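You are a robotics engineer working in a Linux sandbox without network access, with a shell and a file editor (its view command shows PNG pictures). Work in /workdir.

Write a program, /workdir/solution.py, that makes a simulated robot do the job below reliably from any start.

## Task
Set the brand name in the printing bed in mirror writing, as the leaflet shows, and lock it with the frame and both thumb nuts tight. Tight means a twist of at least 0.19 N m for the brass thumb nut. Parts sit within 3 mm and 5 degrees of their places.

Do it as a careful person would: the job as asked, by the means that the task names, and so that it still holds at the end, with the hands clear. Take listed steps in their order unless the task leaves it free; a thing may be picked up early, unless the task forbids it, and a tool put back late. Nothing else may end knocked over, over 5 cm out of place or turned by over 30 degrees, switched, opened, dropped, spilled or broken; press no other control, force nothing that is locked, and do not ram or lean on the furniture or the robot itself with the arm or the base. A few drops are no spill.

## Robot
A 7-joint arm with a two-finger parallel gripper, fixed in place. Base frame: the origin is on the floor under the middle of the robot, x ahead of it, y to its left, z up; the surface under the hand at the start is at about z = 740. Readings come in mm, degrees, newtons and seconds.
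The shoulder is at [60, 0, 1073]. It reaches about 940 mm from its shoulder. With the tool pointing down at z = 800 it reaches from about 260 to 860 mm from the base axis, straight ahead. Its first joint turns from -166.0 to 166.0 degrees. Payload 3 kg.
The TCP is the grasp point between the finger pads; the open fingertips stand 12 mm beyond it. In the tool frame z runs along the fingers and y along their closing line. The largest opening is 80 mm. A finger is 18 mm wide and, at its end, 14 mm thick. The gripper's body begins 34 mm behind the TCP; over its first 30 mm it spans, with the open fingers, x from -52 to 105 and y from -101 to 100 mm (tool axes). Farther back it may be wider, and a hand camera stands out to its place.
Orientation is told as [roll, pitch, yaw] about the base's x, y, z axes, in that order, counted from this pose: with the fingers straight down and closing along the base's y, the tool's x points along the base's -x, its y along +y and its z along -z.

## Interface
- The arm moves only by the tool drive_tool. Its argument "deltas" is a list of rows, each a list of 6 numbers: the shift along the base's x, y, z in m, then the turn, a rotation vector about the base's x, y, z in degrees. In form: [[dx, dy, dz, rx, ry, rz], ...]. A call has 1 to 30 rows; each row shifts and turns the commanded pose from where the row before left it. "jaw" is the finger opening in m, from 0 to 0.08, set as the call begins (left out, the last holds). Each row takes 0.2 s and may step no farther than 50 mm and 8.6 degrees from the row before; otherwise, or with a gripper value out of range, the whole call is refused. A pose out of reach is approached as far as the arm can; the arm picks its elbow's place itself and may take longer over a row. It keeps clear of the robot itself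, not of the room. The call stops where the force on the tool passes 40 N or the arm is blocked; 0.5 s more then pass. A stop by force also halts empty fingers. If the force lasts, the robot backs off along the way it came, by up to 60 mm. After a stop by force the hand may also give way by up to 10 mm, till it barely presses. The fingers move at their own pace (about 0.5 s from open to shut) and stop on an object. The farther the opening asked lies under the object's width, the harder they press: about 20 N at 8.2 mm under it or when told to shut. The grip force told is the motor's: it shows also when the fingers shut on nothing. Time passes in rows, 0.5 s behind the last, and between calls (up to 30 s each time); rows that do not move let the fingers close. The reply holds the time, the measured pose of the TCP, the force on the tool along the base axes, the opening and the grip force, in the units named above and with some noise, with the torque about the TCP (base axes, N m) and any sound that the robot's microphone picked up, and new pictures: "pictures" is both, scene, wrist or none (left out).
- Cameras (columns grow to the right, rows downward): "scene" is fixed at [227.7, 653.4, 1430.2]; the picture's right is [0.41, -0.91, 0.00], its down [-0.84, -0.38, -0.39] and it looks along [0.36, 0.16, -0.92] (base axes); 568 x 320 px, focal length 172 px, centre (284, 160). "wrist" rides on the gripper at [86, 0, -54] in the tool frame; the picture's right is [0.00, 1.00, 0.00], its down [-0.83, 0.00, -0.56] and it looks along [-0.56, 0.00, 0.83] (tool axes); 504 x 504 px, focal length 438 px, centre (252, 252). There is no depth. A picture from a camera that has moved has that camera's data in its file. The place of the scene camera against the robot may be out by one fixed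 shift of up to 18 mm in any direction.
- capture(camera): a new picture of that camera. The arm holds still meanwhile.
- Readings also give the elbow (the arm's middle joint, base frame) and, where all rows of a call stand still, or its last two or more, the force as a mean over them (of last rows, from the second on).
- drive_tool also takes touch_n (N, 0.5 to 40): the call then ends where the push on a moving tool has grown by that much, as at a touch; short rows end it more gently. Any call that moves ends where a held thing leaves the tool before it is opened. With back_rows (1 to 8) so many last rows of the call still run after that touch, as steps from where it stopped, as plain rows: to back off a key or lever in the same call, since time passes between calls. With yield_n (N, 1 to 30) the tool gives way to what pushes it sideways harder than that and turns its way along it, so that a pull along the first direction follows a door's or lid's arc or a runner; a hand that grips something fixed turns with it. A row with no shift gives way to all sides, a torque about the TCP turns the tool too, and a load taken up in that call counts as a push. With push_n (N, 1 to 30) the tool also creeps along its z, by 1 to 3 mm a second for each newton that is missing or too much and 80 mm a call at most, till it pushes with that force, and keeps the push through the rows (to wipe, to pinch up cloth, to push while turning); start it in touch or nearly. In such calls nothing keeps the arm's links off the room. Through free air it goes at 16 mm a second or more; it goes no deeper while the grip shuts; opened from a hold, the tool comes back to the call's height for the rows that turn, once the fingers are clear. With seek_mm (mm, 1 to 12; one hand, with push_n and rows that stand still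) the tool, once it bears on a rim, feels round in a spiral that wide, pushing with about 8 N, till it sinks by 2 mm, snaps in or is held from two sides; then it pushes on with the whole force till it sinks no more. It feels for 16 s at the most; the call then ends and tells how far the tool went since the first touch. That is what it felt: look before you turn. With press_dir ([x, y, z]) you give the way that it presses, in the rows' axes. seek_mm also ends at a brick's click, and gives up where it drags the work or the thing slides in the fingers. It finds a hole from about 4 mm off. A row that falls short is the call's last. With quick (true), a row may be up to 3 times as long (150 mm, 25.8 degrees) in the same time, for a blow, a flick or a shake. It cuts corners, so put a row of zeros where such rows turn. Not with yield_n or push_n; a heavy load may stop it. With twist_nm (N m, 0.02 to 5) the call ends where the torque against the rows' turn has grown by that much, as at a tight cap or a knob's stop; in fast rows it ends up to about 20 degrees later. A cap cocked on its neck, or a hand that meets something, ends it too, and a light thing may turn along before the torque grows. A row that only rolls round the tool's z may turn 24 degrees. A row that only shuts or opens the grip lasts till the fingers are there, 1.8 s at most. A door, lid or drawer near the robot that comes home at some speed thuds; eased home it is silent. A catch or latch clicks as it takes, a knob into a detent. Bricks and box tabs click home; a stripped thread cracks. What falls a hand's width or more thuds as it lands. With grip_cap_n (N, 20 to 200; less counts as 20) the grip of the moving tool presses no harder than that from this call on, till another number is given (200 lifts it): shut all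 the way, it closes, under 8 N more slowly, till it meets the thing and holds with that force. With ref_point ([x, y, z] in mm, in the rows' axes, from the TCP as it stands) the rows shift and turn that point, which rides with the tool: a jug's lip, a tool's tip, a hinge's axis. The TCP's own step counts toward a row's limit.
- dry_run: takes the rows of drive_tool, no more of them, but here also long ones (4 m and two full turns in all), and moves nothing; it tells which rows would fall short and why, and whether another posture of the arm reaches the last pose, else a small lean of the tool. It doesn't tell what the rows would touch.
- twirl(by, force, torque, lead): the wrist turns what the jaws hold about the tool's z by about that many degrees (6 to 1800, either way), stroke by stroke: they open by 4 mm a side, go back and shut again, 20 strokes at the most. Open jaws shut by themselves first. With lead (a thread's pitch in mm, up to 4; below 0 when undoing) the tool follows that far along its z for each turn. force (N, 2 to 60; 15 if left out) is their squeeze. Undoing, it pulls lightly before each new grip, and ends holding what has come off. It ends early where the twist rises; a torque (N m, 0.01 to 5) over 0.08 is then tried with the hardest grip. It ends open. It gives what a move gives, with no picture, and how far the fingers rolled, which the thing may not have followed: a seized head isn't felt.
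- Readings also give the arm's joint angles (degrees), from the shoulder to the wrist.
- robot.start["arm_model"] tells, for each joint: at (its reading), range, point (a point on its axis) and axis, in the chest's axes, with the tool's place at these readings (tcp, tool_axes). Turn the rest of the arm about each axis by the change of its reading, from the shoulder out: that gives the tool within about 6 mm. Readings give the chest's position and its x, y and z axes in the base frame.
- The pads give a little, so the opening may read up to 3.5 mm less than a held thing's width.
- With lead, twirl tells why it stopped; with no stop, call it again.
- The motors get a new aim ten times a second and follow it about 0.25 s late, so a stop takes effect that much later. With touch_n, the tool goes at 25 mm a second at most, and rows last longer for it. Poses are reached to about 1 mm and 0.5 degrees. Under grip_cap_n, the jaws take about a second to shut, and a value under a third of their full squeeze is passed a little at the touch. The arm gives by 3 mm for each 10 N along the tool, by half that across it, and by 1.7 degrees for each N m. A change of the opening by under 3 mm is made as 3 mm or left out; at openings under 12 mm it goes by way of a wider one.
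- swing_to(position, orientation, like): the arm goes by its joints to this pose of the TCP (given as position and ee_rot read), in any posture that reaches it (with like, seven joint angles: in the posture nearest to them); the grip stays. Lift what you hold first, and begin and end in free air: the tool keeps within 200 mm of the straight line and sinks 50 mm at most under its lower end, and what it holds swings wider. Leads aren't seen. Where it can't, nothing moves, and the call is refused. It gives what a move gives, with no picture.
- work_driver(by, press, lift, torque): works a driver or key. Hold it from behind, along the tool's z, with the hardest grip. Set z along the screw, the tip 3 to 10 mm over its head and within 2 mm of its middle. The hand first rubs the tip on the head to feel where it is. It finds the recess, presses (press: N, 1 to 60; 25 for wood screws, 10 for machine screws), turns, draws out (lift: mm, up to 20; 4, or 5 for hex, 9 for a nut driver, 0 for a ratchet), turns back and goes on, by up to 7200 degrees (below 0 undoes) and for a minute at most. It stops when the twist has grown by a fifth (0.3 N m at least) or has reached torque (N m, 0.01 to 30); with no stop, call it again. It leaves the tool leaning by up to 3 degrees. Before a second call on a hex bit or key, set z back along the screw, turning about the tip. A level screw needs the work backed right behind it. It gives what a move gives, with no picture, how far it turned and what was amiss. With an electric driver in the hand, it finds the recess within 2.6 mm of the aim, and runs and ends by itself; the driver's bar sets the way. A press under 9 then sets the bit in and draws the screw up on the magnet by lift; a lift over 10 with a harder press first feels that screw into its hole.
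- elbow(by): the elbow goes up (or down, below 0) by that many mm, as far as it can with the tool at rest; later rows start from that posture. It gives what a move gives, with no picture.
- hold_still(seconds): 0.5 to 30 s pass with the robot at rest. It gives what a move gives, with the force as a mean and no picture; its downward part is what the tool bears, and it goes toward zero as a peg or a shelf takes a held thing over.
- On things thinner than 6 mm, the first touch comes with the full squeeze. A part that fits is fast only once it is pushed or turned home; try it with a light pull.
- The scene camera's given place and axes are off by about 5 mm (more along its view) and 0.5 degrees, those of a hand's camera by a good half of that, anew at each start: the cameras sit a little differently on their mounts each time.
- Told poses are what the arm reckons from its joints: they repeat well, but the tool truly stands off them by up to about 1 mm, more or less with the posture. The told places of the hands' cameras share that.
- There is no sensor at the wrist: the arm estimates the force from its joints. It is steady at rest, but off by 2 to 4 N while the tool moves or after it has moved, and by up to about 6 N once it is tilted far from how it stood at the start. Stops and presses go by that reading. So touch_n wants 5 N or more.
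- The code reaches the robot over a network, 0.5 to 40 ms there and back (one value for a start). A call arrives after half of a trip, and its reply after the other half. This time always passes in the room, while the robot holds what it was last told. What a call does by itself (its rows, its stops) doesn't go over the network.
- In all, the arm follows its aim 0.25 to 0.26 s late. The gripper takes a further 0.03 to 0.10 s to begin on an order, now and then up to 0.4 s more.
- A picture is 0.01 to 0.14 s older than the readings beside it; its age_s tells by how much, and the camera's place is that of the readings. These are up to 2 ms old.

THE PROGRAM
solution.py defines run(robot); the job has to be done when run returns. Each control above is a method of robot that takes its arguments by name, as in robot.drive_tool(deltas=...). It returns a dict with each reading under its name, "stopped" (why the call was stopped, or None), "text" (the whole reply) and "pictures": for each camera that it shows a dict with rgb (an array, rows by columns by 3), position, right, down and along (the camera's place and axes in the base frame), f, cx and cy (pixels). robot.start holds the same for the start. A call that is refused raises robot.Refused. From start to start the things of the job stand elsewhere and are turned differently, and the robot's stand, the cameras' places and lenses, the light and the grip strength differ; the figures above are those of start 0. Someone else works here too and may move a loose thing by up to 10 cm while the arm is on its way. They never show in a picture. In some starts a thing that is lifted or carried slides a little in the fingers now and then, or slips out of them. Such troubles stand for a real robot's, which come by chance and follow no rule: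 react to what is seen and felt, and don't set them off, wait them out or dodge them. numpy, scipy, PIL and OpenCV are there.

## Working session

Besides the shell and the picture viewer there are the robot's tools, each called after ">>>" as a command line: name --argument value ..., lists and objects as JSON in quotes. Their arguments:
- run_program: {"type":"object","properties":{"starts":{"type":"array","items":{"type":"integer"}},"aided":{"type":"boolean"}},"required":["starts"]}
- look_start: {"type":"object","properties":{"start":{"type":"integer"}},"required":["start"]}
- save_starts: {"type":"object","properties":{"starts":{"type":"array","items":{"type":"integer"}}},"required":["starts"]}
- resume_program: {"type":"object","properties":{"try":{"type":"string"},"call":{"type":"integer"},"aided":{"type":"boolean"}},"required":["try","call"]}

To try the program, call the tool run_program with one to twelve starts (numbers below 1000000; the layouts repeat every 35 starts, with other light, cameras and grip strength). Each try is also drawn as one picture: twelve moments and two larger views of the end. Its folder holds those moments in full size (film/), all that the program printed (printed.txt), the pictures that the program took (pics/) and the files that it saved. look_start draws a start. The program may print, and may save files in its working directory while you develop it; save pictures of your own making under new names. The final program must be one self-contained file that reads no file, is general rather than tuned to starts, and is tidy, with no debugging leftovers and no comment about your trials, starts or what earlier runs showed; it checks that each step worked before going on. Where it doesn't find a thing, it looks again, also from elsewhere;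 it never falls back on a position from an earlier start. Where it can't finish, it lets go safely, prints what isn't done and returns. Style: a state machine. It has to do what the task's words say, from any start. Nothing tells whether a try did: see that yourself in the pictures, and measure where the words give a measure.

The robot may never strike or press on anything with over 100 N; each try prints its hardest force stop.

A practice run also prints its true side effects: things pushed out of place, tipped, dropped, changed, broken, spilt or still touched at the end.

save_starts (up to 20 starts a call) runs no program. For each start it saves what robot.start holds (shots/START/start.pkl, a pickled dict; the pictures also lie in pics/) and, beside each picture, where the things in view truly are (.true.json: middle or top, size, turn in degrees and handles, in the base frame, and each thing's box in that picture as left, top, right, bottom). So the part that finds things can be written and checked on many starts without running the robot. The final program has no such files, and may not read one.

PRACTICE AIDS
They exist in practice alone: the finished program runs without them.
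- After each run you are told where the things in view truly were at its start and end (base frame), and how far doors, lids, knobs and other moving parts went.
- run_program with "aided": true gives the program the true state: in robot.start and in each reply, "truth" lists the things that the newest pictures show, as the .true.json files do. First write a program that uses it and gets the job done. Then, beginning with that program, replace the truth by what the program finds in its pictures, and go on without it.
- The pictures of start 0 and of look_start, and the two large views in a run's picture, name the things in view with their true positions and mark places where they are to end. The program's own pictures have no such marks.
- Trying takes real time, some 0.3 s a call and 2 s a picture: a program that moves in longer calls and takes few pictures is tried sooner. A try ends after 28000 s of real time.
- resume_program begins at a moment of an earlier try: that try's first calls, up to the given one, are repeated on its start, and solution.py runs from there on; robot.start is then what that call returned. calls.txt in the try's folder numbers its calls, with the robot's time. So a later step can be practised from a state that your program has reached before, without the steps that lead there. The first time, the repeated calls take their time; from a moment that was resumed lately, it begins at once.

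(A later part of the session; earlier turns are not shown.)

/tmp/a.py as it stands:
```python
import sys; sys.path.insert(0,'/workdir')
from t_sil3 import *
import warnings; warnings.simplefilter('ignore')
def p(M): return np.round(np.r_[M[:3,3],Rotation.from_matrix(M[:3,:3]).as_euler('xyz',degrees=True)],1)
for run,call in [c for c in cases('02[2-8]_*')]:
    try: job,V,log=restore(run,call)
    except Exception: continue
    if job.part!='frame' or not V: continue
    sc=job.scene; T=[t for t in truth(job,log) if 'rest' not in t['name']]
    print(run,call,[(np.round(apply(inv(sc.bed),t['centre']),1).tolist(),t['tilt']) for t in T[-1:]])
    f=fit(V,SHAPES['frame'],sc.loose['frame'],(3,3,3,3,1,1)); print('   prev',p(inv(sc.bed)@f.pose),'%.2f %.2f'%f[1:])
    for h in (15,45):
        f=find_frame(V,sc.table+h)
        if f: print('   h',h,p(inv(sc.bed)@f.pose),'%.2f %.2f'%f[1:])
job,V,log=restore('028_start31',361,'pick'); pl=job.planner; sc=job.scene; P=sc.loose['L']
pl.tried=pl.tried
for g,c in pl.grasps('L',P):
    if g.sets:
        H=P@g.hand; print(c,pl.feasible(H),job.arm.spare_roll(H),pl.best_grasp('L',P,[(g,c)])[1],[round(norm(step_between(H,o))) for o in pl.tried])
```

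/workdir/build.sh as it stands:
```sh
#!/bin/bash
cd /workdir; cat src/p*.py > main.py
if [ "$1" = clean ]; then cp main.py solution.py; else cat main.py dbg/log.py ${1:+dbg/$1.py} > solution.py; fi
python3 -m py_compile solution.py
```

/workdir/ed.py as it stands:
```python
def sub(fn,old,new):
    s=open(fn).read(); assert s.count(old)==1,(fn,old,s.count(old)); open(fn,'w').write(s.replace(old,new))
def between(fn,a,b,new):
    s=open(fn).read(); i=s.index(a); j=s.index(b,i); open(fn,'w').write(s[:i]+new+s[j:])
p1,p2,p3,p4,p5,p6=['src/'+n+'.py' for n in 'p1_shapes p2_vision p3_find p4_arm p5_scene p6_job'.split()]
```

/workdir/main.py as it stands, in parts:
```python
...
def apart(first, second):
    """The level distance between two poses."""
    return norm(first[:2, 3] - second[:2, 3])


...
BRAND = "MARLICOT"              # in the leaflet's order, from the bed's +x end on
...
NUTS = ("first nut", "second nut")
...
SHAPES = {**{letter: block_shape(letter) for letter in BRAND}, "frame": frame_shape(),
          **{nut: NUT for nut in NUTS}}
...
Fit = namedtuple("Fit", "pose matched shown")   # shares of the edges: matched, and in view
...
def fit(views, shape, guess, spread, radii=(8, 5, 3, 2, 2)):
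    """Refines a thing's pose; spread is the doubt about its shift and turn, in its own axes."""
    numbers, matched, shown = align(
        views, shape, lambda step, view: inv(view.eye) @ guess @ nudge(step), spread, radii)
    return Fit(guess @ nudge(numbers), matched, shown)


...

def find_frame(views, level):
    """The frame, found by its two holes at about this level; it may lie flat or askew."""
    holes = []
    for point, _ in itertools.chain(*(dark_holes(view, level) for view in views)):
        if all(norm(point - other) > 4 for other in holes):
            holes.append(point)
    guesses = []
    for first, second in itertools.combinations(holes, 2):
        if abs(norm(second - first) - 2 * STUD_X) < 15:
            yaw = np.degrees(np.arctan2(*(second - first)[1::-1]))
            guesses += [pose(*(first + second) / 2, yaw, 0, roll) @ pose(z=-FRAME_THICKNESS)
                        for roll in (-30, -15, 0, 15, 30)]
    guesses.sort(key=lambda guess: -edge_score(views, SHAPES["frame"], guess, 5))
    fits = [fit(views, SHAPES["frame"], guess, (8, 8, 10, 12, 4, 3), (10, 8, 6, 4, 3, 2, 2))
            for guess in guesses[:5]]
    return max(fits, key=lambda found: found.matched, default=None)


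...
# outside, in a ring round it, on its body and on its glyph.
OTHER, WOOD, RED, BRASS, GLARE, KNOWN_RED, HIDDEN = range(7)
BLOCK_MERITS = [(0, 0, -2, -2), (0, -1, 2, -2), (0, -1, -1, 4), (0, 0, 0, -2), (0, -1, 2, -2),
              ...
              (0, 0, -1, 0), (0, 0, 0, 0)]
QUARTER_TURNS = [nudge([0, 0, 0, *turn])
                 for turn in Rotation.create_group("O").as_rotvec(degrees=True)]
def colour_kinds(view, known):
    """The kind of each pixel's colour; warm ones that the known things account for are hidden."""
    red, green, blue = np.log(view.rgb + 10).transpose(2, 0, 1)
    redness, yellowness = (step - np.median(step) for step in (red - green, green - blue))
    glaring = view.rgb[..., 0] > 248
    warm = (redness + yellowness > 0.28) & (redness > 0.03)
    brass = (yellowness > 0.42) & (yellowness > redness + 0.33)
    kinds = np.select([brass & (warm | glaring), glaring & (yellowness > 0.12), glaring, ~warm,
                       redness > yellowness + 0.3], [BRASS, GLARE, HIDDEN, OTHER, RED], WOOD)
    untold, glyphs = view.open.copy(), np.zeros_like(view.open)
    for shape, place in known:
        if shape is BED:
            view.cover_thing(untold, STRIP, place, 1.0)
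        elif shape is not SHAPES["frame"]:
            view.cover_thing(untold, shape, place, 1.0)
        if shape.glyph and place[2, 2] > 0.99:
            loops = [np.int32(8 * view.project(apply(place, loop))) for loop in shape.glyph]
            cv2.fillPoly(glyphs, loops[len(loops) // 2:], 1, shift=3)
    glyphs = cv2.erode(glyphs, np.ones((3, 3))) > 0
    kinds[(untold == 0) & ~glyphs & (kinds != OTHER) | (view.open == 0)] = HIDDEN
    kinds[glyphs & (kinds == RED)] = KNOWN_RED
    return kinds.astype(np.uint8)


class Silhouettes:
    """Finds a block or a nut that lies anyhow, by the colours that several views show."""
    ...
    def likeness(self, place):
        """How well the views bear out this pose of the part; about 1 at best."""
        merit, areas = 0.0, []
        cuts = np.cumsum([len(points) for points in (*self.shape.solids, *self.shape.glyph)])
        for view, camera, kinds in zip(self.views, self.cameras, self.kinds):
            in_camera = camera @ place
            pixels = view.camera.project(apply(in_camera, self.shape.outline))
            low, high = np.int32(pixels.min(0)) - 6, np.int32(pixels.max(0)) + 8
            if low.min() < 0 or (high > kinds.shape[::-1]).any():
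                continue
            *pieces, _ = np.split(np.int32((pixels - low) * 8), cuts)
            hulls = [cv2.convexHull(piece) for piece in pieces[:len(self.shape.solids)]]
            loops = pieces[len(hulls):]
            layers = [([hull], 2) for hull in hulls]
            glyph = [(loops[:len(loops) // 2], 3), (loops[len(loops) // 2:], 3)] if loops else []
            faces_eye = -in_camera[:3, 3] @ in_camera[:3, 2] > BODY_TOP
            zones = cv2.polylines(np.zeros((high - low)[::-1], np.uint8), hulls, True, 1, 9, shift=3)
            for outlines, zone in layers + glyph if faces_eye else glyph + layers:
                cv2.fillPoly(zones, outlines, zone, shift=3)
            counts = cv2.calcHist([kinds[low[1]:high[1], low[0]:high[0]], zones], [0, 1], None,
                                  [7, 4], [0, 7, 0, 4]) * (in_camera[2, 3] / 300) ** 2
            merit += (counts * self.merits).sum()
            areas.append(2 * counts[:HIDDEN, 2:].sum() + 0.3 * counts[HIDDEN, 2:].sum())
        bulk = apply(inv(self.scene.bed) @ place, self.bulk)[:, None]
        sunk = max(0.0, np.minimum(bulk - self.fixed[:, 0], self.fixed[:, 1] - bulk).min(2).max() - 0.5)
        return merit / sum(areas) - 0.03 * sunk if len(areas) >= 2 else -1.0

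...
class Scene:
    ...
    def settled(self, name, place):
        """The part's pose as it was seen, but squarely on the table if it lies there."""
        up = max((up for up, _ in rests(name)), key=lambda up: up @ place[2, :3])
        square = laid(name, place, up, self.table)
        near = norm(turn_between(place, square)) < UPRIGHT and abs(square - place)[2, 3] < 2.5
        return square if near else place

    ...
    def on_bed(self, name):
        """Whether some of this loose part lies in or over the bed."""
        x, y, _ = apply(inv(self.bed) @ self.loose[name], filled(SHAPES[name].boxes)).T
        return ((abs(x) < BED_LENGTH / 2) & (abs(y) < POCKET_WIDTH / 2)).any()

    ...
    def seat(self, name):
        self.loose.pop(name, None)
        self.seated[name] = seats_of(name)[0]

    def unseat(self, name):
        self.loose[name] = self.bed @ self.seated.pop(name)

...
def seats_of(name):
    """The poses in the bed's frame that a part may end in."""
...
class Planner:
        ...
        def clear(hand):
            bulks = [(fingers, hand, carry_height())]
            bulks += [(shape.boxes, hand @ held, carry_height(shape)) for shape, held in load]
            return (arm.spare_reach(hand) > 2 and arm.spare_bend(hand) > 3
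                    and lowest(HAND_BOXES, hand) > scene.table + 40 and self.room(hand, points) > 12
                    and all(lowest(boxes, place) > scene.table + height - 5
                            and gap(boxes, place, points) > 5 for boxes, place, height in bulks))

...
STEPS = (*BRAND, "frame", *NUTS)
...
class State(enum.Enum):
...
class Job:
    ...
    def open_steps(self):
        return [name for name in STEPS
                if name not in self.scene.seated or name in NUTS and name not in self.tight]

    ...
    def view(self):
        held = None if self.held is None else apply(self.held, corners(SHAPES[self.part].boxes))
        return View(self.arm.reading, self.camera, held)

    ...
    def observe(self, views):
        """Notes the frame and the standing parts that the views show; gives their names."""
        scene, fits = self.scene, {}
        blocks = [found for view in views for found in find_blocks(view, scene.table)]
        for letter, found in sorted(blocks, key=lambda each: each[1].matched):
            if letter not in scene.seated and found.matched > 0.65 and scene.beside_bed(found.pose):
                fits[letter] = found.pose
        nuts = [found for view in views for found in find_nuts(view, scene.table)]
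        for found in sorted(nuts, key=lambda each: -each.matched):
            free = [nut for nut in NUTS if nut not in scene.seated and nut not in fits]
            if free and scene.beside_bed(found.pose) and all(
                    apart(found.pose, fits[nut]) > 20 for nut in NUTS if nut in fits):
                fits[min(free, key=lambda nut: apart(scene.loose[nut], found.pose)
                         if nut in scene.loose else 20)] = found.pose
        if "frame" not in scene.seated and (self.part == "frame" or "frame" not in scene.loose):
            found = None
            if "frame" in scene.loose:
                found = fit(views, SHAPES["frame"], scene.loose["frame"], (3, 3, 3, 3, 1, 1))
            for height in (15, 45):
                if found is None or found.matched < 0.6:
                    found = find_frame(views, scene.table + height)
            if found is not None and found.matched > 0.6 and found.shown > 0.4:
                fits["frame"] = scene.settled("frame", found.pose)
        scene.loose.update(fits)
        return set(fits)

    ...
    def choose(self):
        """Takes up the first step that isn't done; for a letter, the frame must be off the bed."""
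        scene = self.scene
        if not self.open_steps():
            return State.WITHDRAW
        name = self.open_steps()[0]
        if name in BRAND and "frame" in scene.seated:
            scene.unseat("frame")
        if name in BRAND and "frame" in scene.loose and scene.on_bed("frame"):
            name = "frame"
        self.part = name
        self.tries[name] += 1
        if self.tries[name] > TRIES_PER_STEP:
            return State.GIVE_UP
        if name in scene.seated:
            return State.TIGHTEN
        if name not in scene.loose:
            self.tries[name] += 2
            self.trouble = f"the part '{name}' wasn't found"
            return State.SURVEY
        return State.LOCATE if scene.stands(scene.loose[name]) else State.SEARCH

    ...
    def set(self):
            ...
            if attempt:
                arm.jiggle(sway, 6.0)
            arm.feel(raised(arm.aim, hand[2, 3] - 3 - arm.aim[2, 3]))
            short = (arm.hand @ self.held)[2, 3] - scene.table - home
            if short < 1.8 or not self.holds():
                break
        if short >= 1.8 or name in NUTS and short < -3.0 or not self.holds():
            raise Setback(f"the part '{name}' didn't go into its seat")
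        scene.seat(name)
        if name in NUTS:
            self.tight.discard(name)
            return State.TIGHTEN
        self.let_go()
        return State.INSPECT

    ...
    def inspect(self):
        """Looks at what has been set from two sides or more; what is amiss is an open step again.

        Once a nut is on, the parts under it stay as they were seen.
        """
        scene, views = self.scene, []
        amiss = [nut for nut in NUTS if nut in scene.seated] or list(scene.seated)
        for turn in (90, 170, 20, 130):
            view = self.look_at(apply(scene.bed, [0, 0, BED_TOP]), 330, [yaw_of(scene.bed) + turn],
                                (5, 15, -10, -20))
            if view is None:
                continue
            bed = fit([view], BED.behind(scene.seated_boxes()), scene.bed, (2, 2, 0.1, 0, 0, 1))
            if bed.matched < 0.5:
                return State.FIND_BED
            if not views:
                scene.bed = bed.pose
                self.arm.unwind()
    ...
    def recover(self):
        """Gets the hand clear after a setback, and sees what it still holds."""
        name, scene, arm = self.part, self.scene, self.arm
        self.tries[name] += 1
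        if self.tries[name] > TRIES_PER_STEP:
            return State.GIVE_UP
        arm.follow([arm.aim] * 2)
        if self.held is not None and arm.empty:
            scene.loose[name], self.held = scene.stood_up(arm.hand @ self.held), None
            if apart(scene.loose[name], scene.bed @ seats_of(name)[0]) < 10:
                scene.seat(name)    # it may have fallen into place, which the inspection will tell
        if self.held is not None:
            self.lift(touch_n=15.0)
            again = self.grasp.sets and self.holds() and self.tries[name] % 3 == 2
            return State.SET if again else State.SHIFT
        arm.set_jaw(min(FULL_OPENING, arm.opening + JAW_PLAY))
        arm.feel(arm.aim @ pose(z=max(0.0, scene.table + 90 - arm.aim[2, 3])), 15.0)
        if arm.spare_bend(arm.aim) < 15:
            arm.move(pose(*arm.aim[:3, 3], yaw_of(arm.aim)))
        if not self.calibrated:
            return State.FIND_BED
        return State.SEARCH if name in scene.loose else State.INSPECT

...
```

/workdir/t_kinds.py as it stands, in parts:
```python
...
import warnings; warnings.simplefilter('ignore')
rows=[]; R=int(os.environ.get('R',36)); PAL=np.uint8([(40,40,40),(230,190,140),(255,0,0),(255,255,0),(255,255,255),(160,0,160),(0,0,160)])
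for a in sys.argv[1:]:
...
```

```bash
cd /workdir
cat > /tmp/e.py <<'EOF'
import sys; sys.path.insert(0,'/workdir')
from ed import *
between(p6,"""            found = None
            if "frame" in scene.loose:""","""        scene.loose.update(fits)""","""            found = Fit(None, 0.0, 0.0)
            if "frame" in scene.loose:
                found = fit(views, SHAPES["frame"], scene.loose["frame"], (3, 3, 3, 3, 1, 1))
            for height in (15, 30, 45):
                if found.matched < 0.85:
                    found = max(found, *find_frames(views, scene.table + height),
                                key=lambda each: each.matched)
            if found.matched > 0.6 and found.shown > 0.4:
                fits["frame"] = scene.settled("frame", found.pose)
""")
sub(p6,"""                    found = max(found, *find_frames(views, scene.table + height),
                                key=lambda each: each.matched)""","""                    found = max([found, *find_frames(views, scene.table + height)],
                                key=lambda each: each.matched)""")
sub(p3,'''def find_frame(views, level):
    """The frame, found by its two holes at about this level; it may lie flat or askew."""''','''def find_frames(views, level):
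    """Fits of the frame, found by its two holes at about this level; it may lie flat or askew."""''')
sub(p3,"""    fits = [fit(views, SHAPES["frame"], guess, (8, 8, 10, 12, 4, 3), (10, 8, 6, 4, 3, 2, 2))
            for guess in guesses[:5]]
    return max(fits, key=lambda found: found.matched, default=None)
""","""    return [fit(views, SHAPES["frame"], guess, (8, 8, 10, 12, 4, 3), (10, 8, 6, 4, 3, 2, 2))
            for guess in guesses[:5]]
""")
between(p6,'''        """Takes up the first step that isn't done; for''',"""        self.part = name
""",'''        """Takes up the first open step; what comes after a letter must be off the bed for it."""
        scene = self.scene
        if not self.open_steps():
            return State.WITHDRAW
        name = self.open_steps()[0]
        for later in STEPS[STEPS.index(name) + 1:] if name in BRAND else ():
            if later in scene.seated:
                scene.unseat(later)
            if later in scene.loose and scene.on_bed(later):
                name = later
''')
sub(p6,"""        scene, views = self.scene, []
        amiss =""","""        scene, views = self.scene, []
        for name in list(scene.loose):
            if apart(scene.loose[name], scene.bed @ seats_of(name)[0]) < 10:
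                scene.seat(name)
        amiss =""")
sub(p6,"""                scene.seat(name)    # it may have fallen into place, which the inspection will tell
""","""                return_state
""") if False else None
sub(p6,"""        scene.seat(name)
        if name in NUTS:
            self.tight.discard(name)""","""        scene.seat(name)
        self.planner.tried.clear()
        if name in NUTS:
            self.tight.discard(name)""")
EOF
python3 /tmp/e.py; grep -n "find_frame\b" -r *.py dbg/*.py src | grep -v -E '^(main|solution)' | cut -c1-120; tail -n 32 /tmp/bash_jobs.1000/10378029b890/stdout
```

```text
data.py:36:    sc.loose={l:f.pose for l,f in best.items()}; sc.loose.update(zip(NUTS,nuts)); sc.loose['frame']=find_fram
e4.py:42:between(p3,'''def find_nuts(view, z):''','''def find_frame(''','''def fit_nut(views, guess, spread):
t_det.py:20:    t1=time.time(); f=find_frame(d['views'],d['table']); e,t=near(T,f.pose,'locking') if f else (0,None)
   h 45 [-61.4 103.   32.5  35.4  -1.4  -4.5] 0.49 1.00
028_start23 282 [([-34.3, 47.0, 17.3], 34)]
   prev [-34.1   9.3   0.9  -0.2   1.1 175.9] 0.31 1.00
   h 15 [-34.1  45.3  14.9 -33.7   0.3  -0.1] 0.82 1.00
   h 45 [-21.   41.2  30.4 -29.1   1.6   0.5] 0.55 1.00
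028_start23 308 [([7.5, -67.4, 1.3], 0)]
   prev [  6.4 -32.8   4.1  -8.5   0.3  -0.3] 0.30 1.00
   h 15 [  8.  -67.5  -0.1   1.6   0.1   0.3] 0.98 1.00
   h 45 [ 11.8 -55.4  27.7  13.7   8.1  -4.1] 0.36 1.00
028_start24 264 [([-6.0, 127.9, 15.3], 0)]
   prev [-8.100e+00  1.278e+02  1.370e+01 -7.000e-01 -1.000e-01  1.707e+02] 0.99 1.00
   h 15 [-8.100e+00  1.278e+02  1.370e+01 -6.000e-01 -1.000e-01  1.707e+02] 0.99 1.00
   h 45 [-5.900e+00  1.248e+02  3.060e+01  3.590e+01 -1.000e-01 -9.300e+00] 0.56 1.00
028_start24 279 [([1.9, 97.9, 10.3], 177)]
   prev [ -0.6  30.2  -1.1   1.3  -2.7 177.8] 0.28 1.00
   h 15 [ 4.000e-01  9.820e+01  8.400e+00 -1.000e-01  3.400e+00 -1.725e+02] 0.93 1.00
   h 45 [   1.    94.    23.    12.6   -1.5 -170.4] 0.40 1.00
028_start25 263 [([196.7, 103.3, 11.8], 4)]
   prev [196.2 103.    9.4   0.5  -3.6 174.7] 0.98 1.00
   h 15 [196.2 103.    9.4   0.5  -3.6 174.7] 0.98 1.00
   h 45 [1.965e+02 1.018e+02 1.710e+01 8.100e+00 1.000e-01 1.742e+02] 0.62 1.00
028_start28 275 [([63.3, 137.2, 15.6], 0)]
   prev [  63.4  136.9   14.     1.3   -0.  -164. ] 0.98 1.00
   h 15 [  63.4  136.9   14.     1.3   -0.  -164. ] 0.98 1.00
   h 45 [ 63.6 135.7  22.   -8.4  -3.4  15.5] 0.65 1.00
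028_start28 290 [([7.4, 40.3, 33.6], 32)]
   prev [  4.   25.3  -1.4  -1.4   0.4 -21.8] 0.37 1.00
   h 15 [  7.5  38.5  30.7  31.1   1.9 166.4] 0.72 1.00
   h 45 [  7.3  38.8  31.9  32.5   2.6 166.6] 0.88 1.00
028_start29 271 [([4.0, 126.4, 15.7], 0)]
   prev [ 3.400e+00  1.258e+02  1.370e+01  1.000e-01 -0.000e+00  2.300e+00] 0.99 1.00
   h 15 [ 3.400e+00  1.258e+02  1.370e+01 -1.000e-01  0.000e+00 -1.777e+02]
```

```bash
cd /workdir && cat > /tmp/e.py <<'EOF'
import sys; sys.path.insert(0,'/workdir')
from ed import *
sub(p6,"""        for name in list(scene.loose):
            if apart(scene.loose[name], scene.bed @ seats_of(name)[0]) < 10:
                scene.seat(name)
""","""        scene.presume_seated()
""")
sub(p6,"""            if apart(scene.loose[name], scene.bed @ seats_of(name)[0]) < 10:
                scene.seat(name)    # it may have fallen into place, which the inspection will tell
""","""            scene.presume_seated()
""")
sub(p5,"""    def unseat(self, name):""",'''    def presume_seated(self):
        """Counts the parts that lie at their seats as seated, till an inspection tells better."""
        for name, place in list(self.loose.items()):
            if apart(place, self.bed @ seats_of(name)[0]) < 10:
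                self.seat(name)

    def unseat(self, name):''')
s=open('data.py').read()
s=s.replace("\ndef ","\ndef find_frame(views,level): return max(find_frames(views,level),key=lambda f:f.matched,default=None)\ndef ",1); open('data.py','w').write(s)
EOF
python3 /tmp/e.py; head -12 data.py | cut -c1-200; cat v/sil_a.txt | cut -c1-150 | tail -n +9
```

```text
from main import *
import pickle,glob,os,re
def find_frame(views,level): return max(find_frames(views,level),key=lambda f:f.matched,default=None)
def load(run):
    log=pickle.load(open(f'runs/{run}/log.pkl','rb'))
    files=sorted(glob.glob(f'runs/{run}/pics/*_wrist.png')); rs=[r for n,kw,r in log if 'wrist' in r['pictures']]
    for r,f in zip(rs[::-1],files[::-1]): r['pictures']['wrist']['rgb']=cv2.imread(f)[:,:,::-1].copy()
    return log
def truths(log):
    T=[]
    for n,kw,r in log:
        for t in r.get('truth',[]):
027_start0:262 O                                           | like 0.93 tilt  89 err   0.9 dtilt   -1              | [-74 -32  33] t90 2s
027_start0:397 first                                       | like 0.98 tilt  93 err   0.9 dtilt    3              | [-206   19    6] t0 [226   7  12] 
027_start0:591 second                                      | None                                                 | [-156  270   12] t90 [130   0  33]
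027_start0:619 second                                      | None                                                 | [-156  270   12] t90 [130   0  33]
027_start18:38 M                                           | like 1.09 tilt  13 err   1.4 dtilt   -1              | [72  1 32] t14 2s
027_start18:97 R                                           | like 1.04 tilt   2 err   1.7 dtilt    2              | [ 11 -28  37] t0 4s
027_start18:178 C                                           | like 0.87 tilt  89 err   1.3 dtilt   -1              | [-265   -9   10] t90 3s
027_start18:318 first                                       | None                                                 | [ 567  448 -734] t180 [-215  -42 
027_start18:336 first                                       | None                                                 | [ 567  448 -734] t180 [-215  -42 
027_start18:354 first                                       | None                                                 | [ 567  448 -734] t180 [-215  -42 
027_start18:372 first                                       | None                                                 | [ 567  448 -734] t180 [-215  -42 
027_start20:79 A                                           | like 1.05 tilt  16 err   0.3 dtilt    1              | [42  0 33] t15 2s
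027_start20:168 I                                           | like 0.93 tilt  92 err   0.8 dtilt    2              | [  89 -117    6] t90 3s
027_start20:189 I                                           | like 0.86 tilt  92 err   0.5 dtilt    2              | [  94 -118    6] t90 3s
027_start20:209 I                                           | like 0.86 tilt  95 err   1.0 dtilt    5              | [  90 -115    6] t90 3s
027_start20:230 I                                           | like 0.85 tilt  96 err   2.0 dtilt    6              | [  87 -115    6] t90 3s
027_start20:251 I                                           | like 0.86 tilt  93 err   1.2 dtilt    3              | [  88 -117    6] t90 3s
027_start20:271 I                                           | like 0.86 tilt  90 err   1.2 dtilt   -0              | [  91 -116    6] t90 3s
027_start20:291 I                                           | like 0.85 tilt  92 err   0.8 dtilt    2              | [  91 -116    6] t90 4s
027_start20:312 I                                           | like 0.87 tilt  91 err   1.3 dtilt    1              | [  91 -117    6] t90 3s
027_start20:332 I                                           | like 0.87 tilt  86 err   1.0 dtilt   -4              | [  87 -118    6] t90 3s
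027_start21:38 M                                           | like 0.93 tilt  72 err   0.9 dtilt    2              | [69 12 37] t70 3s
027_start23:48 M                                           | like 1.09 tilt  14 err   0.6 dtilt    0              | [65  1 32] t14 3s
027_start23:217 T                                           | like 0.86 tilt  96 err   2.0 dtilt    6              | [ -62 -155    9] t90 2s
027_start23:314 first  seen tilt 180 err   0.8 dtilt    0   | like 1.07 tilt 179 err   0.7 dtilt   -1              | [-186 -133    6] t0 [188   7   6]
027_start23:328 first  seen tilt 180 err   1.0 dtilt    0   | like 1.06 tilt 180 err   0.7 dtilt   -0              | [-185 -132    6] t0 [228 -13   6]
027_start23:339 first  seen tilt 180 err   1.2 dtilt    0   | like 0.76 tilt 179 err   1.1 dtilt   -1              | [-185 -132    6] t0 [228 -13   6]
027_start23:368 M                                           | like 0.95 tilt   2 err   2.9 dtilt    2              | [76  0 27] t0 4s
027_start23:376 M                                           | like 0.95 tilt   2 err   1.4 dtilt    2              | [76  0 27] t0 3s
027_start23:434 first  seen tilt 180 err   1.2 dtilt    0   | like 0.84 tilt 179 err   1.1 dtilt   -1              | [-185 -133    6] t0 [228 -13   6]
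027_start23:445 first  seen tilt 180 err   1.1 dtilt    0   | like 0.78 tilt 179 err   1.0 dtilt   -1              | [-186 -133    6] t0 [228 -14   6]
027_start23:456 first  seen tilt 180 err   1.3 dtilt    0   | like 0.83 tilt 180 err   1.2 dtilt   -0              | [-186 -132    6] t0 [228 -13   6]
027_start23:467 first  seen tilt 180 err   1.1 dtilt    0   | like 0.77 tilt 179 err   1.1 dtilt   -1              | [-185 -133    6] t0 [228 -13   6]
027_start23:478 first  seen tilt 180 err   1.2 dtilt    0   | like 0.82 tilt 179 err   1.1 dtilt   -1              | [-186 -132    6] t0 [227 -13   6]
027_start24:66 A                                           | like 0.98 tilt  87 err   1.9 dtilt   -1              | [17 -2 29] t88 3s
027_start24:195 C                                           | like 1.01 tilt  20 err   1.4 dtilt    1              | [-73  -5  33] t19 3s
027_start24:348 first  seen tilt   0 err   1.8 dtilt    0   | like 0.85 tilt   2 err   2.0 dtilt    2              | [169 -11   6] t0 4s
027_start24:526 second seen tilt 180 err   1.5 dtilt    0   | None                                                 | [-184   17    6] t180 [132  -1  3
027_start24:594 second seen tilt 180 err   2.2 dtilt    0   | like 0.78 tilt 179 err   2.2 dtilt   -1              | [-221   45    6] t180 [131  -1  3
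027_start25:116 I                                           | like 0.88 tilt 101 err   1.1 dtilt   -1              | [-13 -78  20] t102 5s
027_start28:172 O                                           | like 0.90 tilt 144 err   0.7 dtilt    1              | [-19  63  21] t143 3s
027_start28:179 O                                           | like 0.89 tilt 146 err   0.9 dtilt    3              | [-19  63  21] t143 4s
027_start28:186 O                                           | like 0.89 tilt 148 err   0.7 dtilt    5              | [-19  63  21] t143 4s
027_start28:207 O                                           | like 0.90 tilt 179 err   1.7 dtilt   -1              | [-21 -54  16] t180 4s
027_start28:230 O                                           | like 0.88 tilt  99 err   1.2 dtilt   -3              | [ -37 -111   20] t102 4s
027_start28:346 first  seen tilt   0 err   0.5 dtilt    0   | like 0.70 tilt   1 err   1.0 dtilt    1              | [-167  163    7] t0 [159 -47   7]
027_start28:521 second seen tilt   0 err   0.6 dtilt    0   | like 0.74 tilt   1 err   0.6 dtilt    1              | [-152   85    7] t0 [130   0  34]
027_start29:58 A                                           | like 0.91 tilt 177 err   0.9 dtilt   -3              | [  17 -148   15] t180 3s
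027_start29:79 A                                           | like 0.89 tilt 101 err   1.0 dtilt   -1              | [  -2 -137   19] t102 3s
027_start29:223 O                                           | like 0.97 tilt  92 err   1.6 dtilt    2              | [-93   7  33] t90 2s
027_start29:369 first  seen tilt   0 err   0.9 dtilt    0   | like 0.78 tilt   2 err   0.9 dtilt    2              | [167 -11   6] t0 4s
027_start29:560 second seen tilt   0 err   0.7 dtilt    0   | like 0.84 tilt   0 err   0.9 dtilt    0              | [-166   30    6] t0 [131   0  33]
027_start3:68 A                                           | like 1.08 tilt   1 err   1.3 dtilt    1              | [ 1  1 38] t0 3s
027_start31:66 A                                           | like 1.11 tilt  15 err   0.8 dtilt   -0              | [30 -1 33] t15 4s
027_start31:131 L                                           | like 0.72 tilt  91 err   0.4 dtilt    1              | [57 -3 54] t90 27s
027_start7:35 M                                           | like 1.07 tilt   3 err   1.8 dtilt    3              | [-54   2  28] t0 2s
027_start7:103 R                                           | like 0.86 tilt  92 err   1.6 dtilt    2              | [  53 -112   11] t90 5s
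027_start7:116 R                                           | like 0.96 tilt  91 err   1.5 dtilt    1              | [ 132 -145   11] t90 3s
028_start0:88 L                                           | like 0.86 tilt  90 err   1.8 dtilt   -0              | [ 88 -72   9] t90 5s
028_start0:170 O                                           | like 0.99 tilt  71 err   1.5 dtilt    2              | [-70  -8  32] t69 3s
028_start0:294 first  seen tilt 180 err   1.3 dtilt    0   | like 0.98 tilt 179 err   1.0 dtilt   -1              | [-206   19    6] t0 [200   5   6] 
028_start0:310 first                                       | like 0.87 tilt  93 err   1.1 dtilt    3              | [-206   19    6] t0 [211  15  12] 
028_start0:328 first  seen tilt   0 err   0.6 dtilt    0   | like 0.90 tilt   1 err   0.6 dtilt    1              | [-206   19    6] t0 [211  39   6] 
028_start0:503 second seen tilt 180 err   0.9 dtilt    0   | like 0.70 tilt 180 err   0.6 dtilt   -0              | [-174   -1    6] t180 [130   0  33
028_start0:519 second seen tilt 180 err   1.1 dtilt    0   | like 0.83 tilt 180 err   0.9 dtilt   -0              | [-215   -9    6] t180 [130  -1  33
028_start0:536 second                                      | like 0.80 tilt  91 err   1.3 dtilt    1              | [-223  -14   11] t90 [129   0  33]
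028_start18:38 M                                           | like 0.96 tilt  90 err   1.7 dtilt   -0              | [52 -2 26] t90 3s
028_start18:103 R      seen tilt   0 err   1.3 dtilt    0   | like 0.99 tilt   0 err   1.3 dtilt    0              | [  37 -142   15] t0 2s
028_start18:121 R                                           | like 1.01 tilt  76 err   1.9 dtilt    2              | [ 6  6 26] t74 2s
028_start18:132 R                                           | like 1.01 tilt  77 err   1.8 dtilt    3              | [ 6  6 26] t74 3s
028_start18:143 R                                           | like 1.00 tilt  77 err   1.6 dtilt    3              | [ 6  6 26] t74 2s
028_start18:154 R                                           | like 1.00 tilt  77 err   1.9 dtilt    3              | [ 6  6 26] t74 3s
028_start18:165 R                                           | like 1.01 tilt  77 err   1.6 dtilt    3              | [ 6  6 26] t74 3s
028_start18:176 R                                           | like 1.01 tilt  77 err   1.2 dtilt    3              | [ 6  6 26] t74 3s
028_start18:183 R                                           | like 1.01 tilt  75 err   1.5 dtilt    1              | [ 6  6 26] t74 4s
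028_start18:190 R                                           | like 1.01 tilt  76 err   2.1 dtilt    2              | [ 6  6 26] t74 2s
028_start18:201 R                                           | like 1.00 tilt  76 err   2.6 dtilt    2              | [ 6  6 26] t74 3s
028_start18:212 R                                           | like 1.01 tilt  77 err   2.4 dtilt    3              | [ 6  6 26] t74 3s
028_start18:223 R                                           | like 1.01 tilt  77 err   2.0 dtilt    3              | [ 6  6 26] t74 3s
028_start18:234 R                                           | like 1.00 tilt  77 err   2.6 dtilt    3              | [ 6  6 26] t74 2s
028_start18:241 R                                           | like 1.00 tilt  76 err   2.8 dtilt    2              | [ 6  6 26] t74 2s
028_start20:72 A                                           | like 1.02 tilt   1 err   1.0 dtilt    1              | [39  1 28] t0 3s
028_start20:163 I                                           | like 0.93 tilt  77 err   0.7 dtilt    7              | [  4 -61  11] t70 3s
028_start20:342 first                                       | like 0.89 tilt  92 err   1.0 dtilt    2              | [-207   97    7] t0 [108 -15  40]
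028_start20:352 first                                       | like 0.87 tilt  93 err   0.6 dtilt    3              | [-207   97    7] t0 [108 -15  40]
028_start21:35 M      seen tilt   0 err   0.6 dtilt    0   | like 0.85 tilt   1 err   0.9 dtilt    1              | [ -54 -124   16] t0 3s
028_start21:52 M                                           | like 0.92 tilt  70 err   0.6 dtilt    3              | [67 11 38] t67 3s
028_start21:213 T      seen tilt   0 err   0.9 dtilt    0   | like 0.78 tilt   3 err   1.5 dtilt    3              | [ 29 -77  16] t0 21s
028_start21:232 T                                           | like 0.88 tilt  89 err   1.7 dtilt   -1              | [  -5 -120   10] t90 4s
028_start21:248 T                                           | like 0.80 tilt  89 err   1.1 dtilt   -1              | [   1 -138   10] t90 11s
028_start21:308 first  seen tilt   0 err   0.5 dtilt    0   | like 0.72 tilt   1 err   0.6 dtilt    1              | [-238 -160    7] t0 [187  19   7]
028_start21:476 second seen tilt   0 err   0.9 dtilt    0   | None                                                 | [-238 -161    7] t0 [130   0  34]
028_start21:496 second seen tilt 180 err   0.5 dtilt    0   | like 0.71 tilt 179 err   0.2 dtilt   -1              | [-202 -131    7] t180 [130   0  3
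028_start21:509 second seen tilt 180 err   0.6 dtilt    0   | like 0.70 tilt 180 err   0.4 dtilt   -0              | [-189 -112    7] t180 [130   0  3
028_start21:526 second                                      | None                                                 | [-195 -129   13] t90 [130   0  34
028_start21:537 second                                      | like 0.80 tilt 105 err   0.9 dtilt   15              | [-195 -129   13] t90 [130   0  34
028_start23:58 M                                           | like 1.05 tilt   0 err   1.2 dtilt    0              | [70  0 27] t0 2s
028_start23:217 T                                           | like 0.87 tilt  92 err   2.0 dtilt    2              | [ -67 -174    9] t90 3s
028_start23:421 first  seen tilt   0 err   0.9 dtilt    0   | like 1.08 tilt   1 err   0.6 dtilt    1              | [-185 -133    5] t0 [195 -12   5]
028_start23:601 second                                      | like 0.68 tilt  90 err   1.6 dtilt    0              | [-139  -17   39] t90 [130   0  33
028_start23:616 second                                      | None                                                 | [-139  -17   39] t90 [130   0  33
028_start23:627 second                                      | None                                                 | [-139  -17   39] t90 [130   0  33
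028_start23:638 second                                      | None                                                 | [-139  -17   39] t90 [130   0  33
028_start23:649 second                                      | None                                                 | [-139  -17   39] t90 [130   0  33
028_start23:660 second                                      | None                                                 | [-139  -17   39] t90 [130   0  33
028_start23:671 second                                      | None                                                 | [-139  -17   39] t90 [130   0  33
028_start23:682 second                                      | None                                                 | [-139  -17   39] t90 [130   0  33
028_start23:690 second                                      | None                                                 | [-139  -17   39] t90 [130   0  33
028_start23:701 second                                      | None                                                 | [-139  -17   39] t90 [130   0  33
028_start23:712 second                                      | None                                                 | [-139  -17   39] t90 [130   0  33
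028_start24:64 A                                           | like 1.00 tilt  84 err   1.3 dtilt    0              | [ 8 -3 30] t84 4s
028_start24:185 C                                           | like 1.00 tilt  17 err   1.7 dtilt   -0              | [-71  -6  33] t17 2s
028_start24:310 first  seen tilt   0 NO TRUTH               | like 0.85 tilt   1 NO TRUTH                          |  4s
028_start24:490 second                                      | like 0.76 tilt  85 err   2.3 dtilt   -5              | [-159   17   12] t90 [131  -1  33
028_start25:127 I      seen tilt   0 err   0.6 dtilt    0   | like 0.88 tilt   2 err   0.8 dtilt    2              | [  58 -149   16] t0 2s
028_start25:188 O                                           | like 0.88 tilt 103 err   1.0 dtilt    1              | [ -71 -159   20] t102 4s
028_start25:293 first                                       | like 1.12 tilt  31 err   2.2 dtilt    6              | [135 -12  36] t25 3s
028_start25:479 second seen tilt 180 err   0.6 dtilt    0   | like 0.90 tilt 180 err   0.8 dtilt   -0              | [-176  -72    7] t180 [130   1  3
028_start25:495 second                                      | like 0.80 tilt  90 err   0.6 dtilt    0              | [-178  -82   13] t90 [131   1  34
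028_start28:31 M      seen tilt   0 err   0.9 dtilt    0   | like 1.04 tilt   0 err   1.8 dtilt    0              | [-307 -118   16] t0 3s
028_start28:160 C                                           | like 1.00 tilt   0 err   0.7 dtilt    0              | [-63 -28  38] t0 3s
028_start28:227 T                                           | like 0.97 tilt   1 err   0.5 dtilt    1              | [-99  17  38] t0 4s
028_start28:240 T      seen tilt   0 err   0.7 dtilt    0   | like 0.94 tilt   1 err   0.9 dtilt    1              | [-122   59   16] t0 3s
028_start28:325 first                                       | None                                                 | [ 226 -147    7] t0 [-167  163   
028_start28:352 first  seen tilt 180 err   0.6 dtilt    0   | like 0.92 tilt 180 err   1.0 dtilt   -0              | [-167  163    7] t0 [179 -59   7]
028_start28:369 first  seen tilt 180 err   0.7 dtilt    0   | None                                                 | [-168  162    7] t0 [190 -82   7]
028_start28:386 first                                       | like 0.85 tilt  92 err   0.2 dtilt    2              | [-168  162    7] t0 [192 -82  13]
028_start28:578 second seen tilt 180 err   0.6 dtilt    0   | like 0.89 tilt 180 err   0.2 dtilt   -0              | [-142  154    7] t180 [130  -1  3
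028_start28:594 second                                      | like 0.84 tilt  92 err   1.1 dtilt    2              | [-177  113   13] t90 [130  -1  34
028_start29:59 A                                           | like 0.90 tilt  89 err   0.3 dtilt   -1              | [  23 -135   13] t90 2s
028_start29:197 O                                           | like 1.03 tilt   1 err   1.7 dtilt    1              | [-72  -1  28] t0 3s
028_start29:321 first                                       | None                                                 | [330 -53   7] t0 46s
028_start29:349 first  seen tilt   0 err   0.9 dtilt    0   | like 0.81 tilt   1 err   1.1 dtilt    1              | [172 -11   7] t0 4s
028_start29:526 second seen tilt 180 err   0.4 dtilt    0   | like 0.92 tilt 180 err   0.4 dtilt   -0              | [-273  -12    7] t180 [131   0  3
028_start29:543 second                                      | like 0.88 tilt  93 err   1.0 dtilt    3              | [-299    5   13] t90 [130   0  34
028_start29:554 second                                      | like 1.02 tilt 100 err   0.8 dtilt   10              | [-299    5   13] t90 [130   0  34
028_start29:565 second                                      | like 1.03 tilt  98 err   0.7 dtilt    8              | [-299    5   13] t90 [130   0  34
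028_start29:576 second                                      | like 1.04 tilt 100 err   0.7 dtilt   10              | [-299    5   13] t90 [130   0  34
028_start29:587 second seen tilt 180 err  10.7 dtilt   90   | like 1.05 tilt  99 err   0.7 dtilt    9              | [-299    5   13] t90 [130   0  34
028_start29:598 second                                      | like 1.04 tilt  98 err   0.3 dtilt    8              | [-299    5   13] t90 [130   0  34
028_start29:609 second seen tilt 180 err  10.1 dtilt   90   | like 1.04 tilt  99 err   0.5 dtilt    9              | [-299    5   13] t90 [130   0  34
028_start29:617 second                                      | like 1.03 tilt 100 err   1.0 dtilt   10              | [-299    5   13] t90 [130   0  34
028_start29:628 second                                      | like 1.02 tilt 100 err   0.7 dtilt   10              | [-299    5   13] t90 [130   0  34
028_start29:639 second                                      | like 1.03 tilt  98 err   1.2 dtilt    8              | [-299    5   13] t90 [130   0  34
028_start29:650 second                                      | like 1.04 tilt  98 err   0.6 dtilt    8              | [-299    5   13] t90 [130   0  34
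028_start29:661 second                                      | like 1.04 tilt  98 err   0.5 dtilt    8              | [-299    5   13] t90 [130   0  34
028_start29:673 second seen tilt 180 err  10.1 dtilt   90   | like 1.03 tilt  98 err   0.3 dtilt    8              | [-299    5   13] t90 [130   0  34
028_start29:685 second                                      | like 1.04 tilt  99 err   0.8 dtilt    9              | [-299    5   13] t90 [130   0  34
028_start3:68 A                                           | like 1.09 tilt  14 err   1.4 dtilt    0              | [-1 -1 32] t14 3s
028_start3:135 L                                           | like 0.93 tilt 100 err   1.9 dtilt   -2              | [-23  -2  31] t102 5s
028_start3:310 first                                       | like 0.98 tilt  89 err   2.3 dtilt   -1              | [166  11  13] t90 3s
028_start3:508 second seen tilt   0 err   0.9 dtilt    0   | like 0.64 tilt   1 err   1.0 dtilt    1              | [-197   11    7] t0 46s
028_start31:71 A                                           | like 1.11 tilt  15 err   0.9 dtilt    0              | [35  0 33] t15 3s
028_start31:129 L                                           | like 0.72 tilt  36 err 194.6 dtilt  -54              | [60  3 54] t90 27s
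028_start31:313 A                                           | None                                                 | [48 -1 28] t0 33s
028_start31:344 L                                           | None                                                 | [ 1  0 28] t0 33s
```

```bash
cd /workdir && tail -n 28 /tmp/bash_jobs.1000/10378029b890/stdout; ls /tmp/bash_jobs.1000/10378029b890/; pgrep -af 't_sil3|a.py' | cut -c1-30; ./build.sh clean; OMP_NUM_THREADS=1 python3 t_kinds.py 028_start31:129 028_start31:313 028_start31:344 028_start3:508 028_start21:476 028_start28:369
```

```text
   prev [-1.040e+01  3.350e+01  9.000e+00 -1.600e+00  1.000e-01 -1.799e+02] 0.49 1.00
   h 15 [ -14.9   93.6    9.7  -20.8    0.  -179.8] 0.97 1.00
   h 45 [-15.8  78.3  38.2  -5.1  -0.4 180. ] 0.47 1.00
028_start31 251 [([-17.8, 144.4, 15.9], 0)]
   prev [-14.6 144.3  11.7  -2.1  -0.4 177. ] 0.23 1.00
   h 15 [-20.2 143.9  13.7   7.9   1.8  76. ] 0.43 1.00
   h 45 [-173.   155.2   32.2    7.4    1.5   90.6] 0.32 1.00
028_start31 270 [([-0.1, 4.1, 36.9], 26)]
   prev [ 1.1 -0.3 20.9 -0.9 -0.4 -0.3] 0.22 1.00
   h 15 [-30.5  21.4  15.4   7.1  -5.7 -47.6] 0.38 1.00
   h 45 [ -2.9   1.8  34.3 -26.3   2.4  79.7] 0.52 1.00
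028_start31 281 [([0.7, 1.9, 37.9], 29)]
   prev [-0.3  1.7 26.7 -6.3  0.6 -1.2] 0.20 1.00
   h 15 [-18.5   9.3   7.1 -27.3  -2.1  75.2] 0.40 1.00
   h 45 [ -1.8  -0.4  40.6 -21.   -0.   80.5] 0.55 1.00
028_start31 297 [([1.5, 11.3, 36.9], 28)]
   prev [ 0.5 -0.  23.8  0.3 -1.4 -0.2] 0.20 1.00
   h 15 [-35.8  17.9  18.8  15.2  -2.4 -44.7] 0.43 1.00
   h 45 [-11.    6.   35.9 -27.8   2.6  82.2] 0.53 1.00
028_start7 214 [([171.4, 103.9, 15.5], 5)]
   prev [170.6 104.2  12.8   0.    5.3  -3.3] 0.92 1.00
   h 15 [170.6 104.2  12.8  -0.   -5.3 176.7] 0.92 1.00
   h 45 [170.9 103.4  17.3  -4.8   3.1  -3.7] 0.64 1.00
028_start7 229 [([28.2, 48.5, 16.5], 32)]
   prev [25.7 16.3 -4.6  1.7  1.8 -0.7] 0.33 1.00
   h 15 [2.790e+01 4.680e+01 1.420e+01 3.250e+01 1.000e-01 1.799e+02] 0.75 1.00
   h 45 [ 30.8  42.8  27.5 -26.7  -0.1   0. ] 0.51 1.00
0.0 False 119.14261096795298 250.0 [353, 332, 318, 176, 134, 85, 85, 324, 407, 158, 98, 83, 154, 11, 324, 304, 286, 325, 288, 188, 191, 199, 246, 132, 20, 19, 105, 1]
pid
rc
stderr
stdout
waiter
9073 timeout 3000 python3 t_si
```

View /workdir/v/a.png

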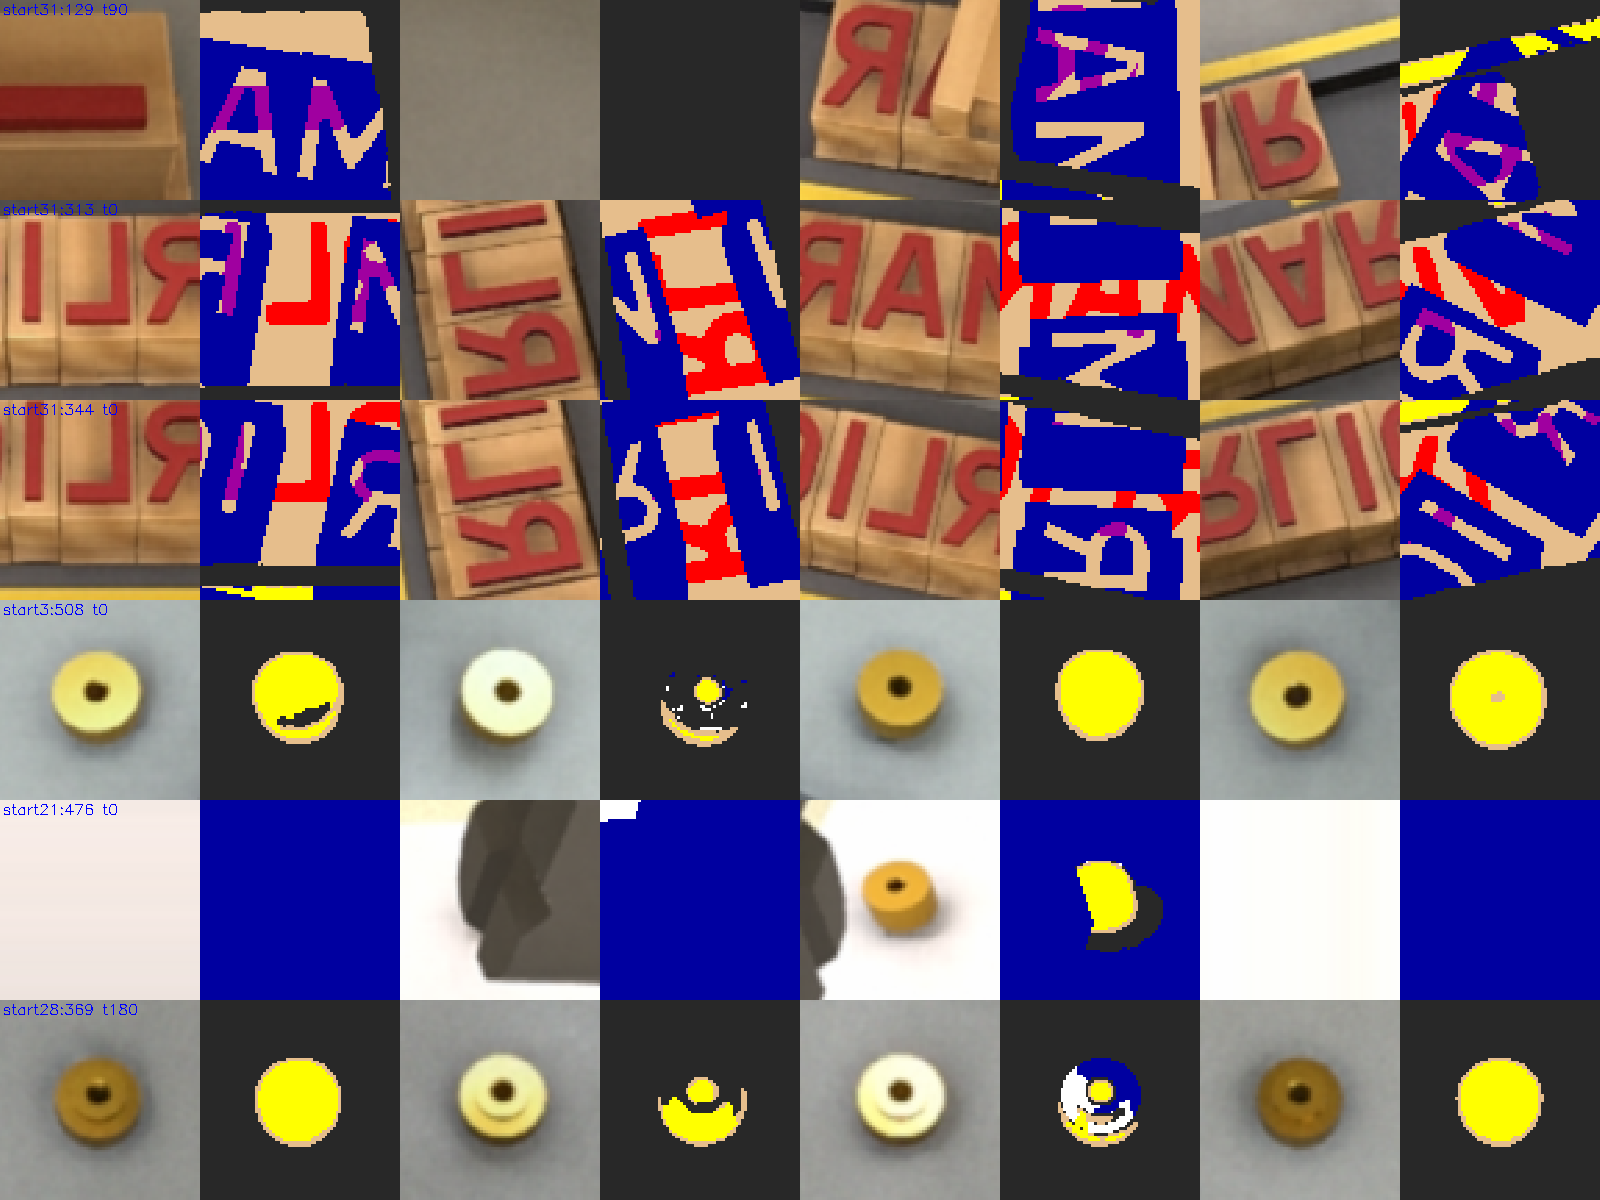

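```bash
cd /workdir && pkill -f t_sil3; ls runs/028_start31/pics/*wrist.png | wc -l; ls runs/028_start31/pics/ | tail -4; cat > /tmp/e.py <<'EOF'
import sys; sys.path.insert(0,'/workdir')
from ed import *
between(p3,"OTHER, WOOD, RED, BRASS","QUARTER_TURNS","""OTHER, WOOD, RED, BRASS, KNOWN_RED, HIDDEN = range(6)
BLOCK_MERITS = [(0, 0, -2, -2), (0, -1, 2, -2), (0, -1, -1, 4), (0, 0, 0, -2), (0, 0, -1, 0),
                (0, 0, 0, 0)]
NUT_MERITS = [(0, 0, -2, 0), (0, 0, 1, 0), (0, 0, -2, 0), (0, -2, 2.5, 0), (0, 0, -1, 0),
              (0, 0, 0, 0)]
""")
between(p3,"    glaring = view.rgb[..., 0] > 248","    untold, glyphs","""    glaring = view.rgb.max(-1) > 235
    warm = (redness + yellowness > 0.28) & (redness > 0.03)
    brass = (yellowness > 0.42) & (yellowness > redness + 0.33)
    kinds = np.select([brass, warm & (redness > yellowness + 0.3), warm, glaring & (yellowness > 0.12),
                       glaring], [BRASS, RED, WOOD, WOOD, HIDDEN], OTHER)
""")
sub(p3,"[7, 4], [0, 7, 0, 4])","[6, 4], [0, 6, 0, 4])")
sub('data.py',"    for r,f in zip(rs[::-1],files[::-1]):","    if len(files)<len(rs):\n        for r in rs[len(files):]: del r['pictures']['wrist']\n        rs=rs[:len(files)]\n    for r,f in zip(rs[::-1],files[::-1]):")
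sub('t_kinds.py',"(255,255,255),(160,0,160)","(160,0,160)")
EOF
python3 /tmp/e.py; ./build.sh clean; OMP_NUM_THREADS=1 timeout 560 python3 t_sil3.py 028_start31:129 028_start31:313 028_start31:344 028_start3:508 028_start28:369 028_start23:601 028_start23:616 028_start29:543 027_start24:526 028_start0:503 028_start21:308 028_start21:496 028_start21:213 028_start21:248 028_start21:526 027_start31:131 027_start28:346 028_start24:490 028_start31:548 | cut -c1-150
```

```text
272
942_wrist.json
942_wrist.png
943_wrist.json
943_wrist.png
028_start31:129 L                                           | like 0.72 tilt  36 err 194.6 dtilt  -54              | [60  3 54] t90 16s
028_start31:313 A                                           | None                                                 | [48 -1 28] t0 21s
028_start31:344 L                                           | None                                                 | [ 1  0 28] t0 20s
028_start3:508 second seen tilt   0 err   0.9 dtilt    0   | like 0.95 tilt   1 err   1.0 dtilt    1              | [-197   11    7] t0 2s
028_start28:369 first  seen tilt 180 err   0.7 dtilt    0   | like 0.79 tilt 180 err   0.7 dtilt   -0              | [-168  162    7] t0 [190 -82   7]
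028_start23:601 second                                      | like 0.72 tilt  88 err   1.5 dtilt   -2              | [-139  -17   39] t90 [130   0  33
028_start23:616 second                                      | None                                                 | [-139  -17   39] t90 [130   0  33
028_start29:543 second                                      | like 0.90 tilt  94 err   1.1 dtilt    4              | [-299    5   13] t90 [130   0  34
027_start24:526 second seen tilt 180 err   1.5 dtilt    0   | like 0.78 tilt 180 err   1.7 dtilt   -0              | [-184   17    6] t180 [132  -1  3
028_start0:503 second seen tilt 180 err   0.9 dtilt    0   | like 0.78 tilt 180 err   0.6 dtilt   -0              | [-174   -1    6] t180 [130   0  33
028_start21:308 first  seen tilt   0 err   0.5 dtilt    0   | like 0.79 tilt   1 err   0.6 dtilt    1              | [-238 -160    7] t0 [187  19   7]
028_start21:496 second seen tilt 180 err   0.5 dtilt    0   | like 0.84 tilt 179 err   0.2 dtilt   -1              | [-202 -131    7] t180 [130   0  3
028_start21:213 T      seen tilt   0 err   0.9 dtilt    0   | like 0.90 tilt   4 err   1.4 dtilt    4              | [ 29 -77  16] t0 2s
028_start21:248 T                                           | like 0.86 tilt  89 err   1.1 dtilt   -1              | [   1 -138   10] t90 2s
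028_start21:526 second                                      | like 0.82 tilt  97 err   1.4 dtilt    7              | [-195 -129   13] t90 [130   0  34
027_start31:131 L                                           | like 0.72 tilt  91 err   0.4 dtilt    1              | [57 -3 54] t90 17s
027_start28:346 first  seen tilt   0 err   0.5 dtilt    0   | like 0.76 tilt   1 err   1.0 dtilt    1              | [-167  163    7] t0 [159 -47   7]
028_start24:490 second                                      | like 0.78 tilt  88 err   1.7 dtilt   -2              | [-159   17   12] t90 [131  -1  33
028_start31:548 I                                           | None                                                 | [-17   0  29] t19 21s
```

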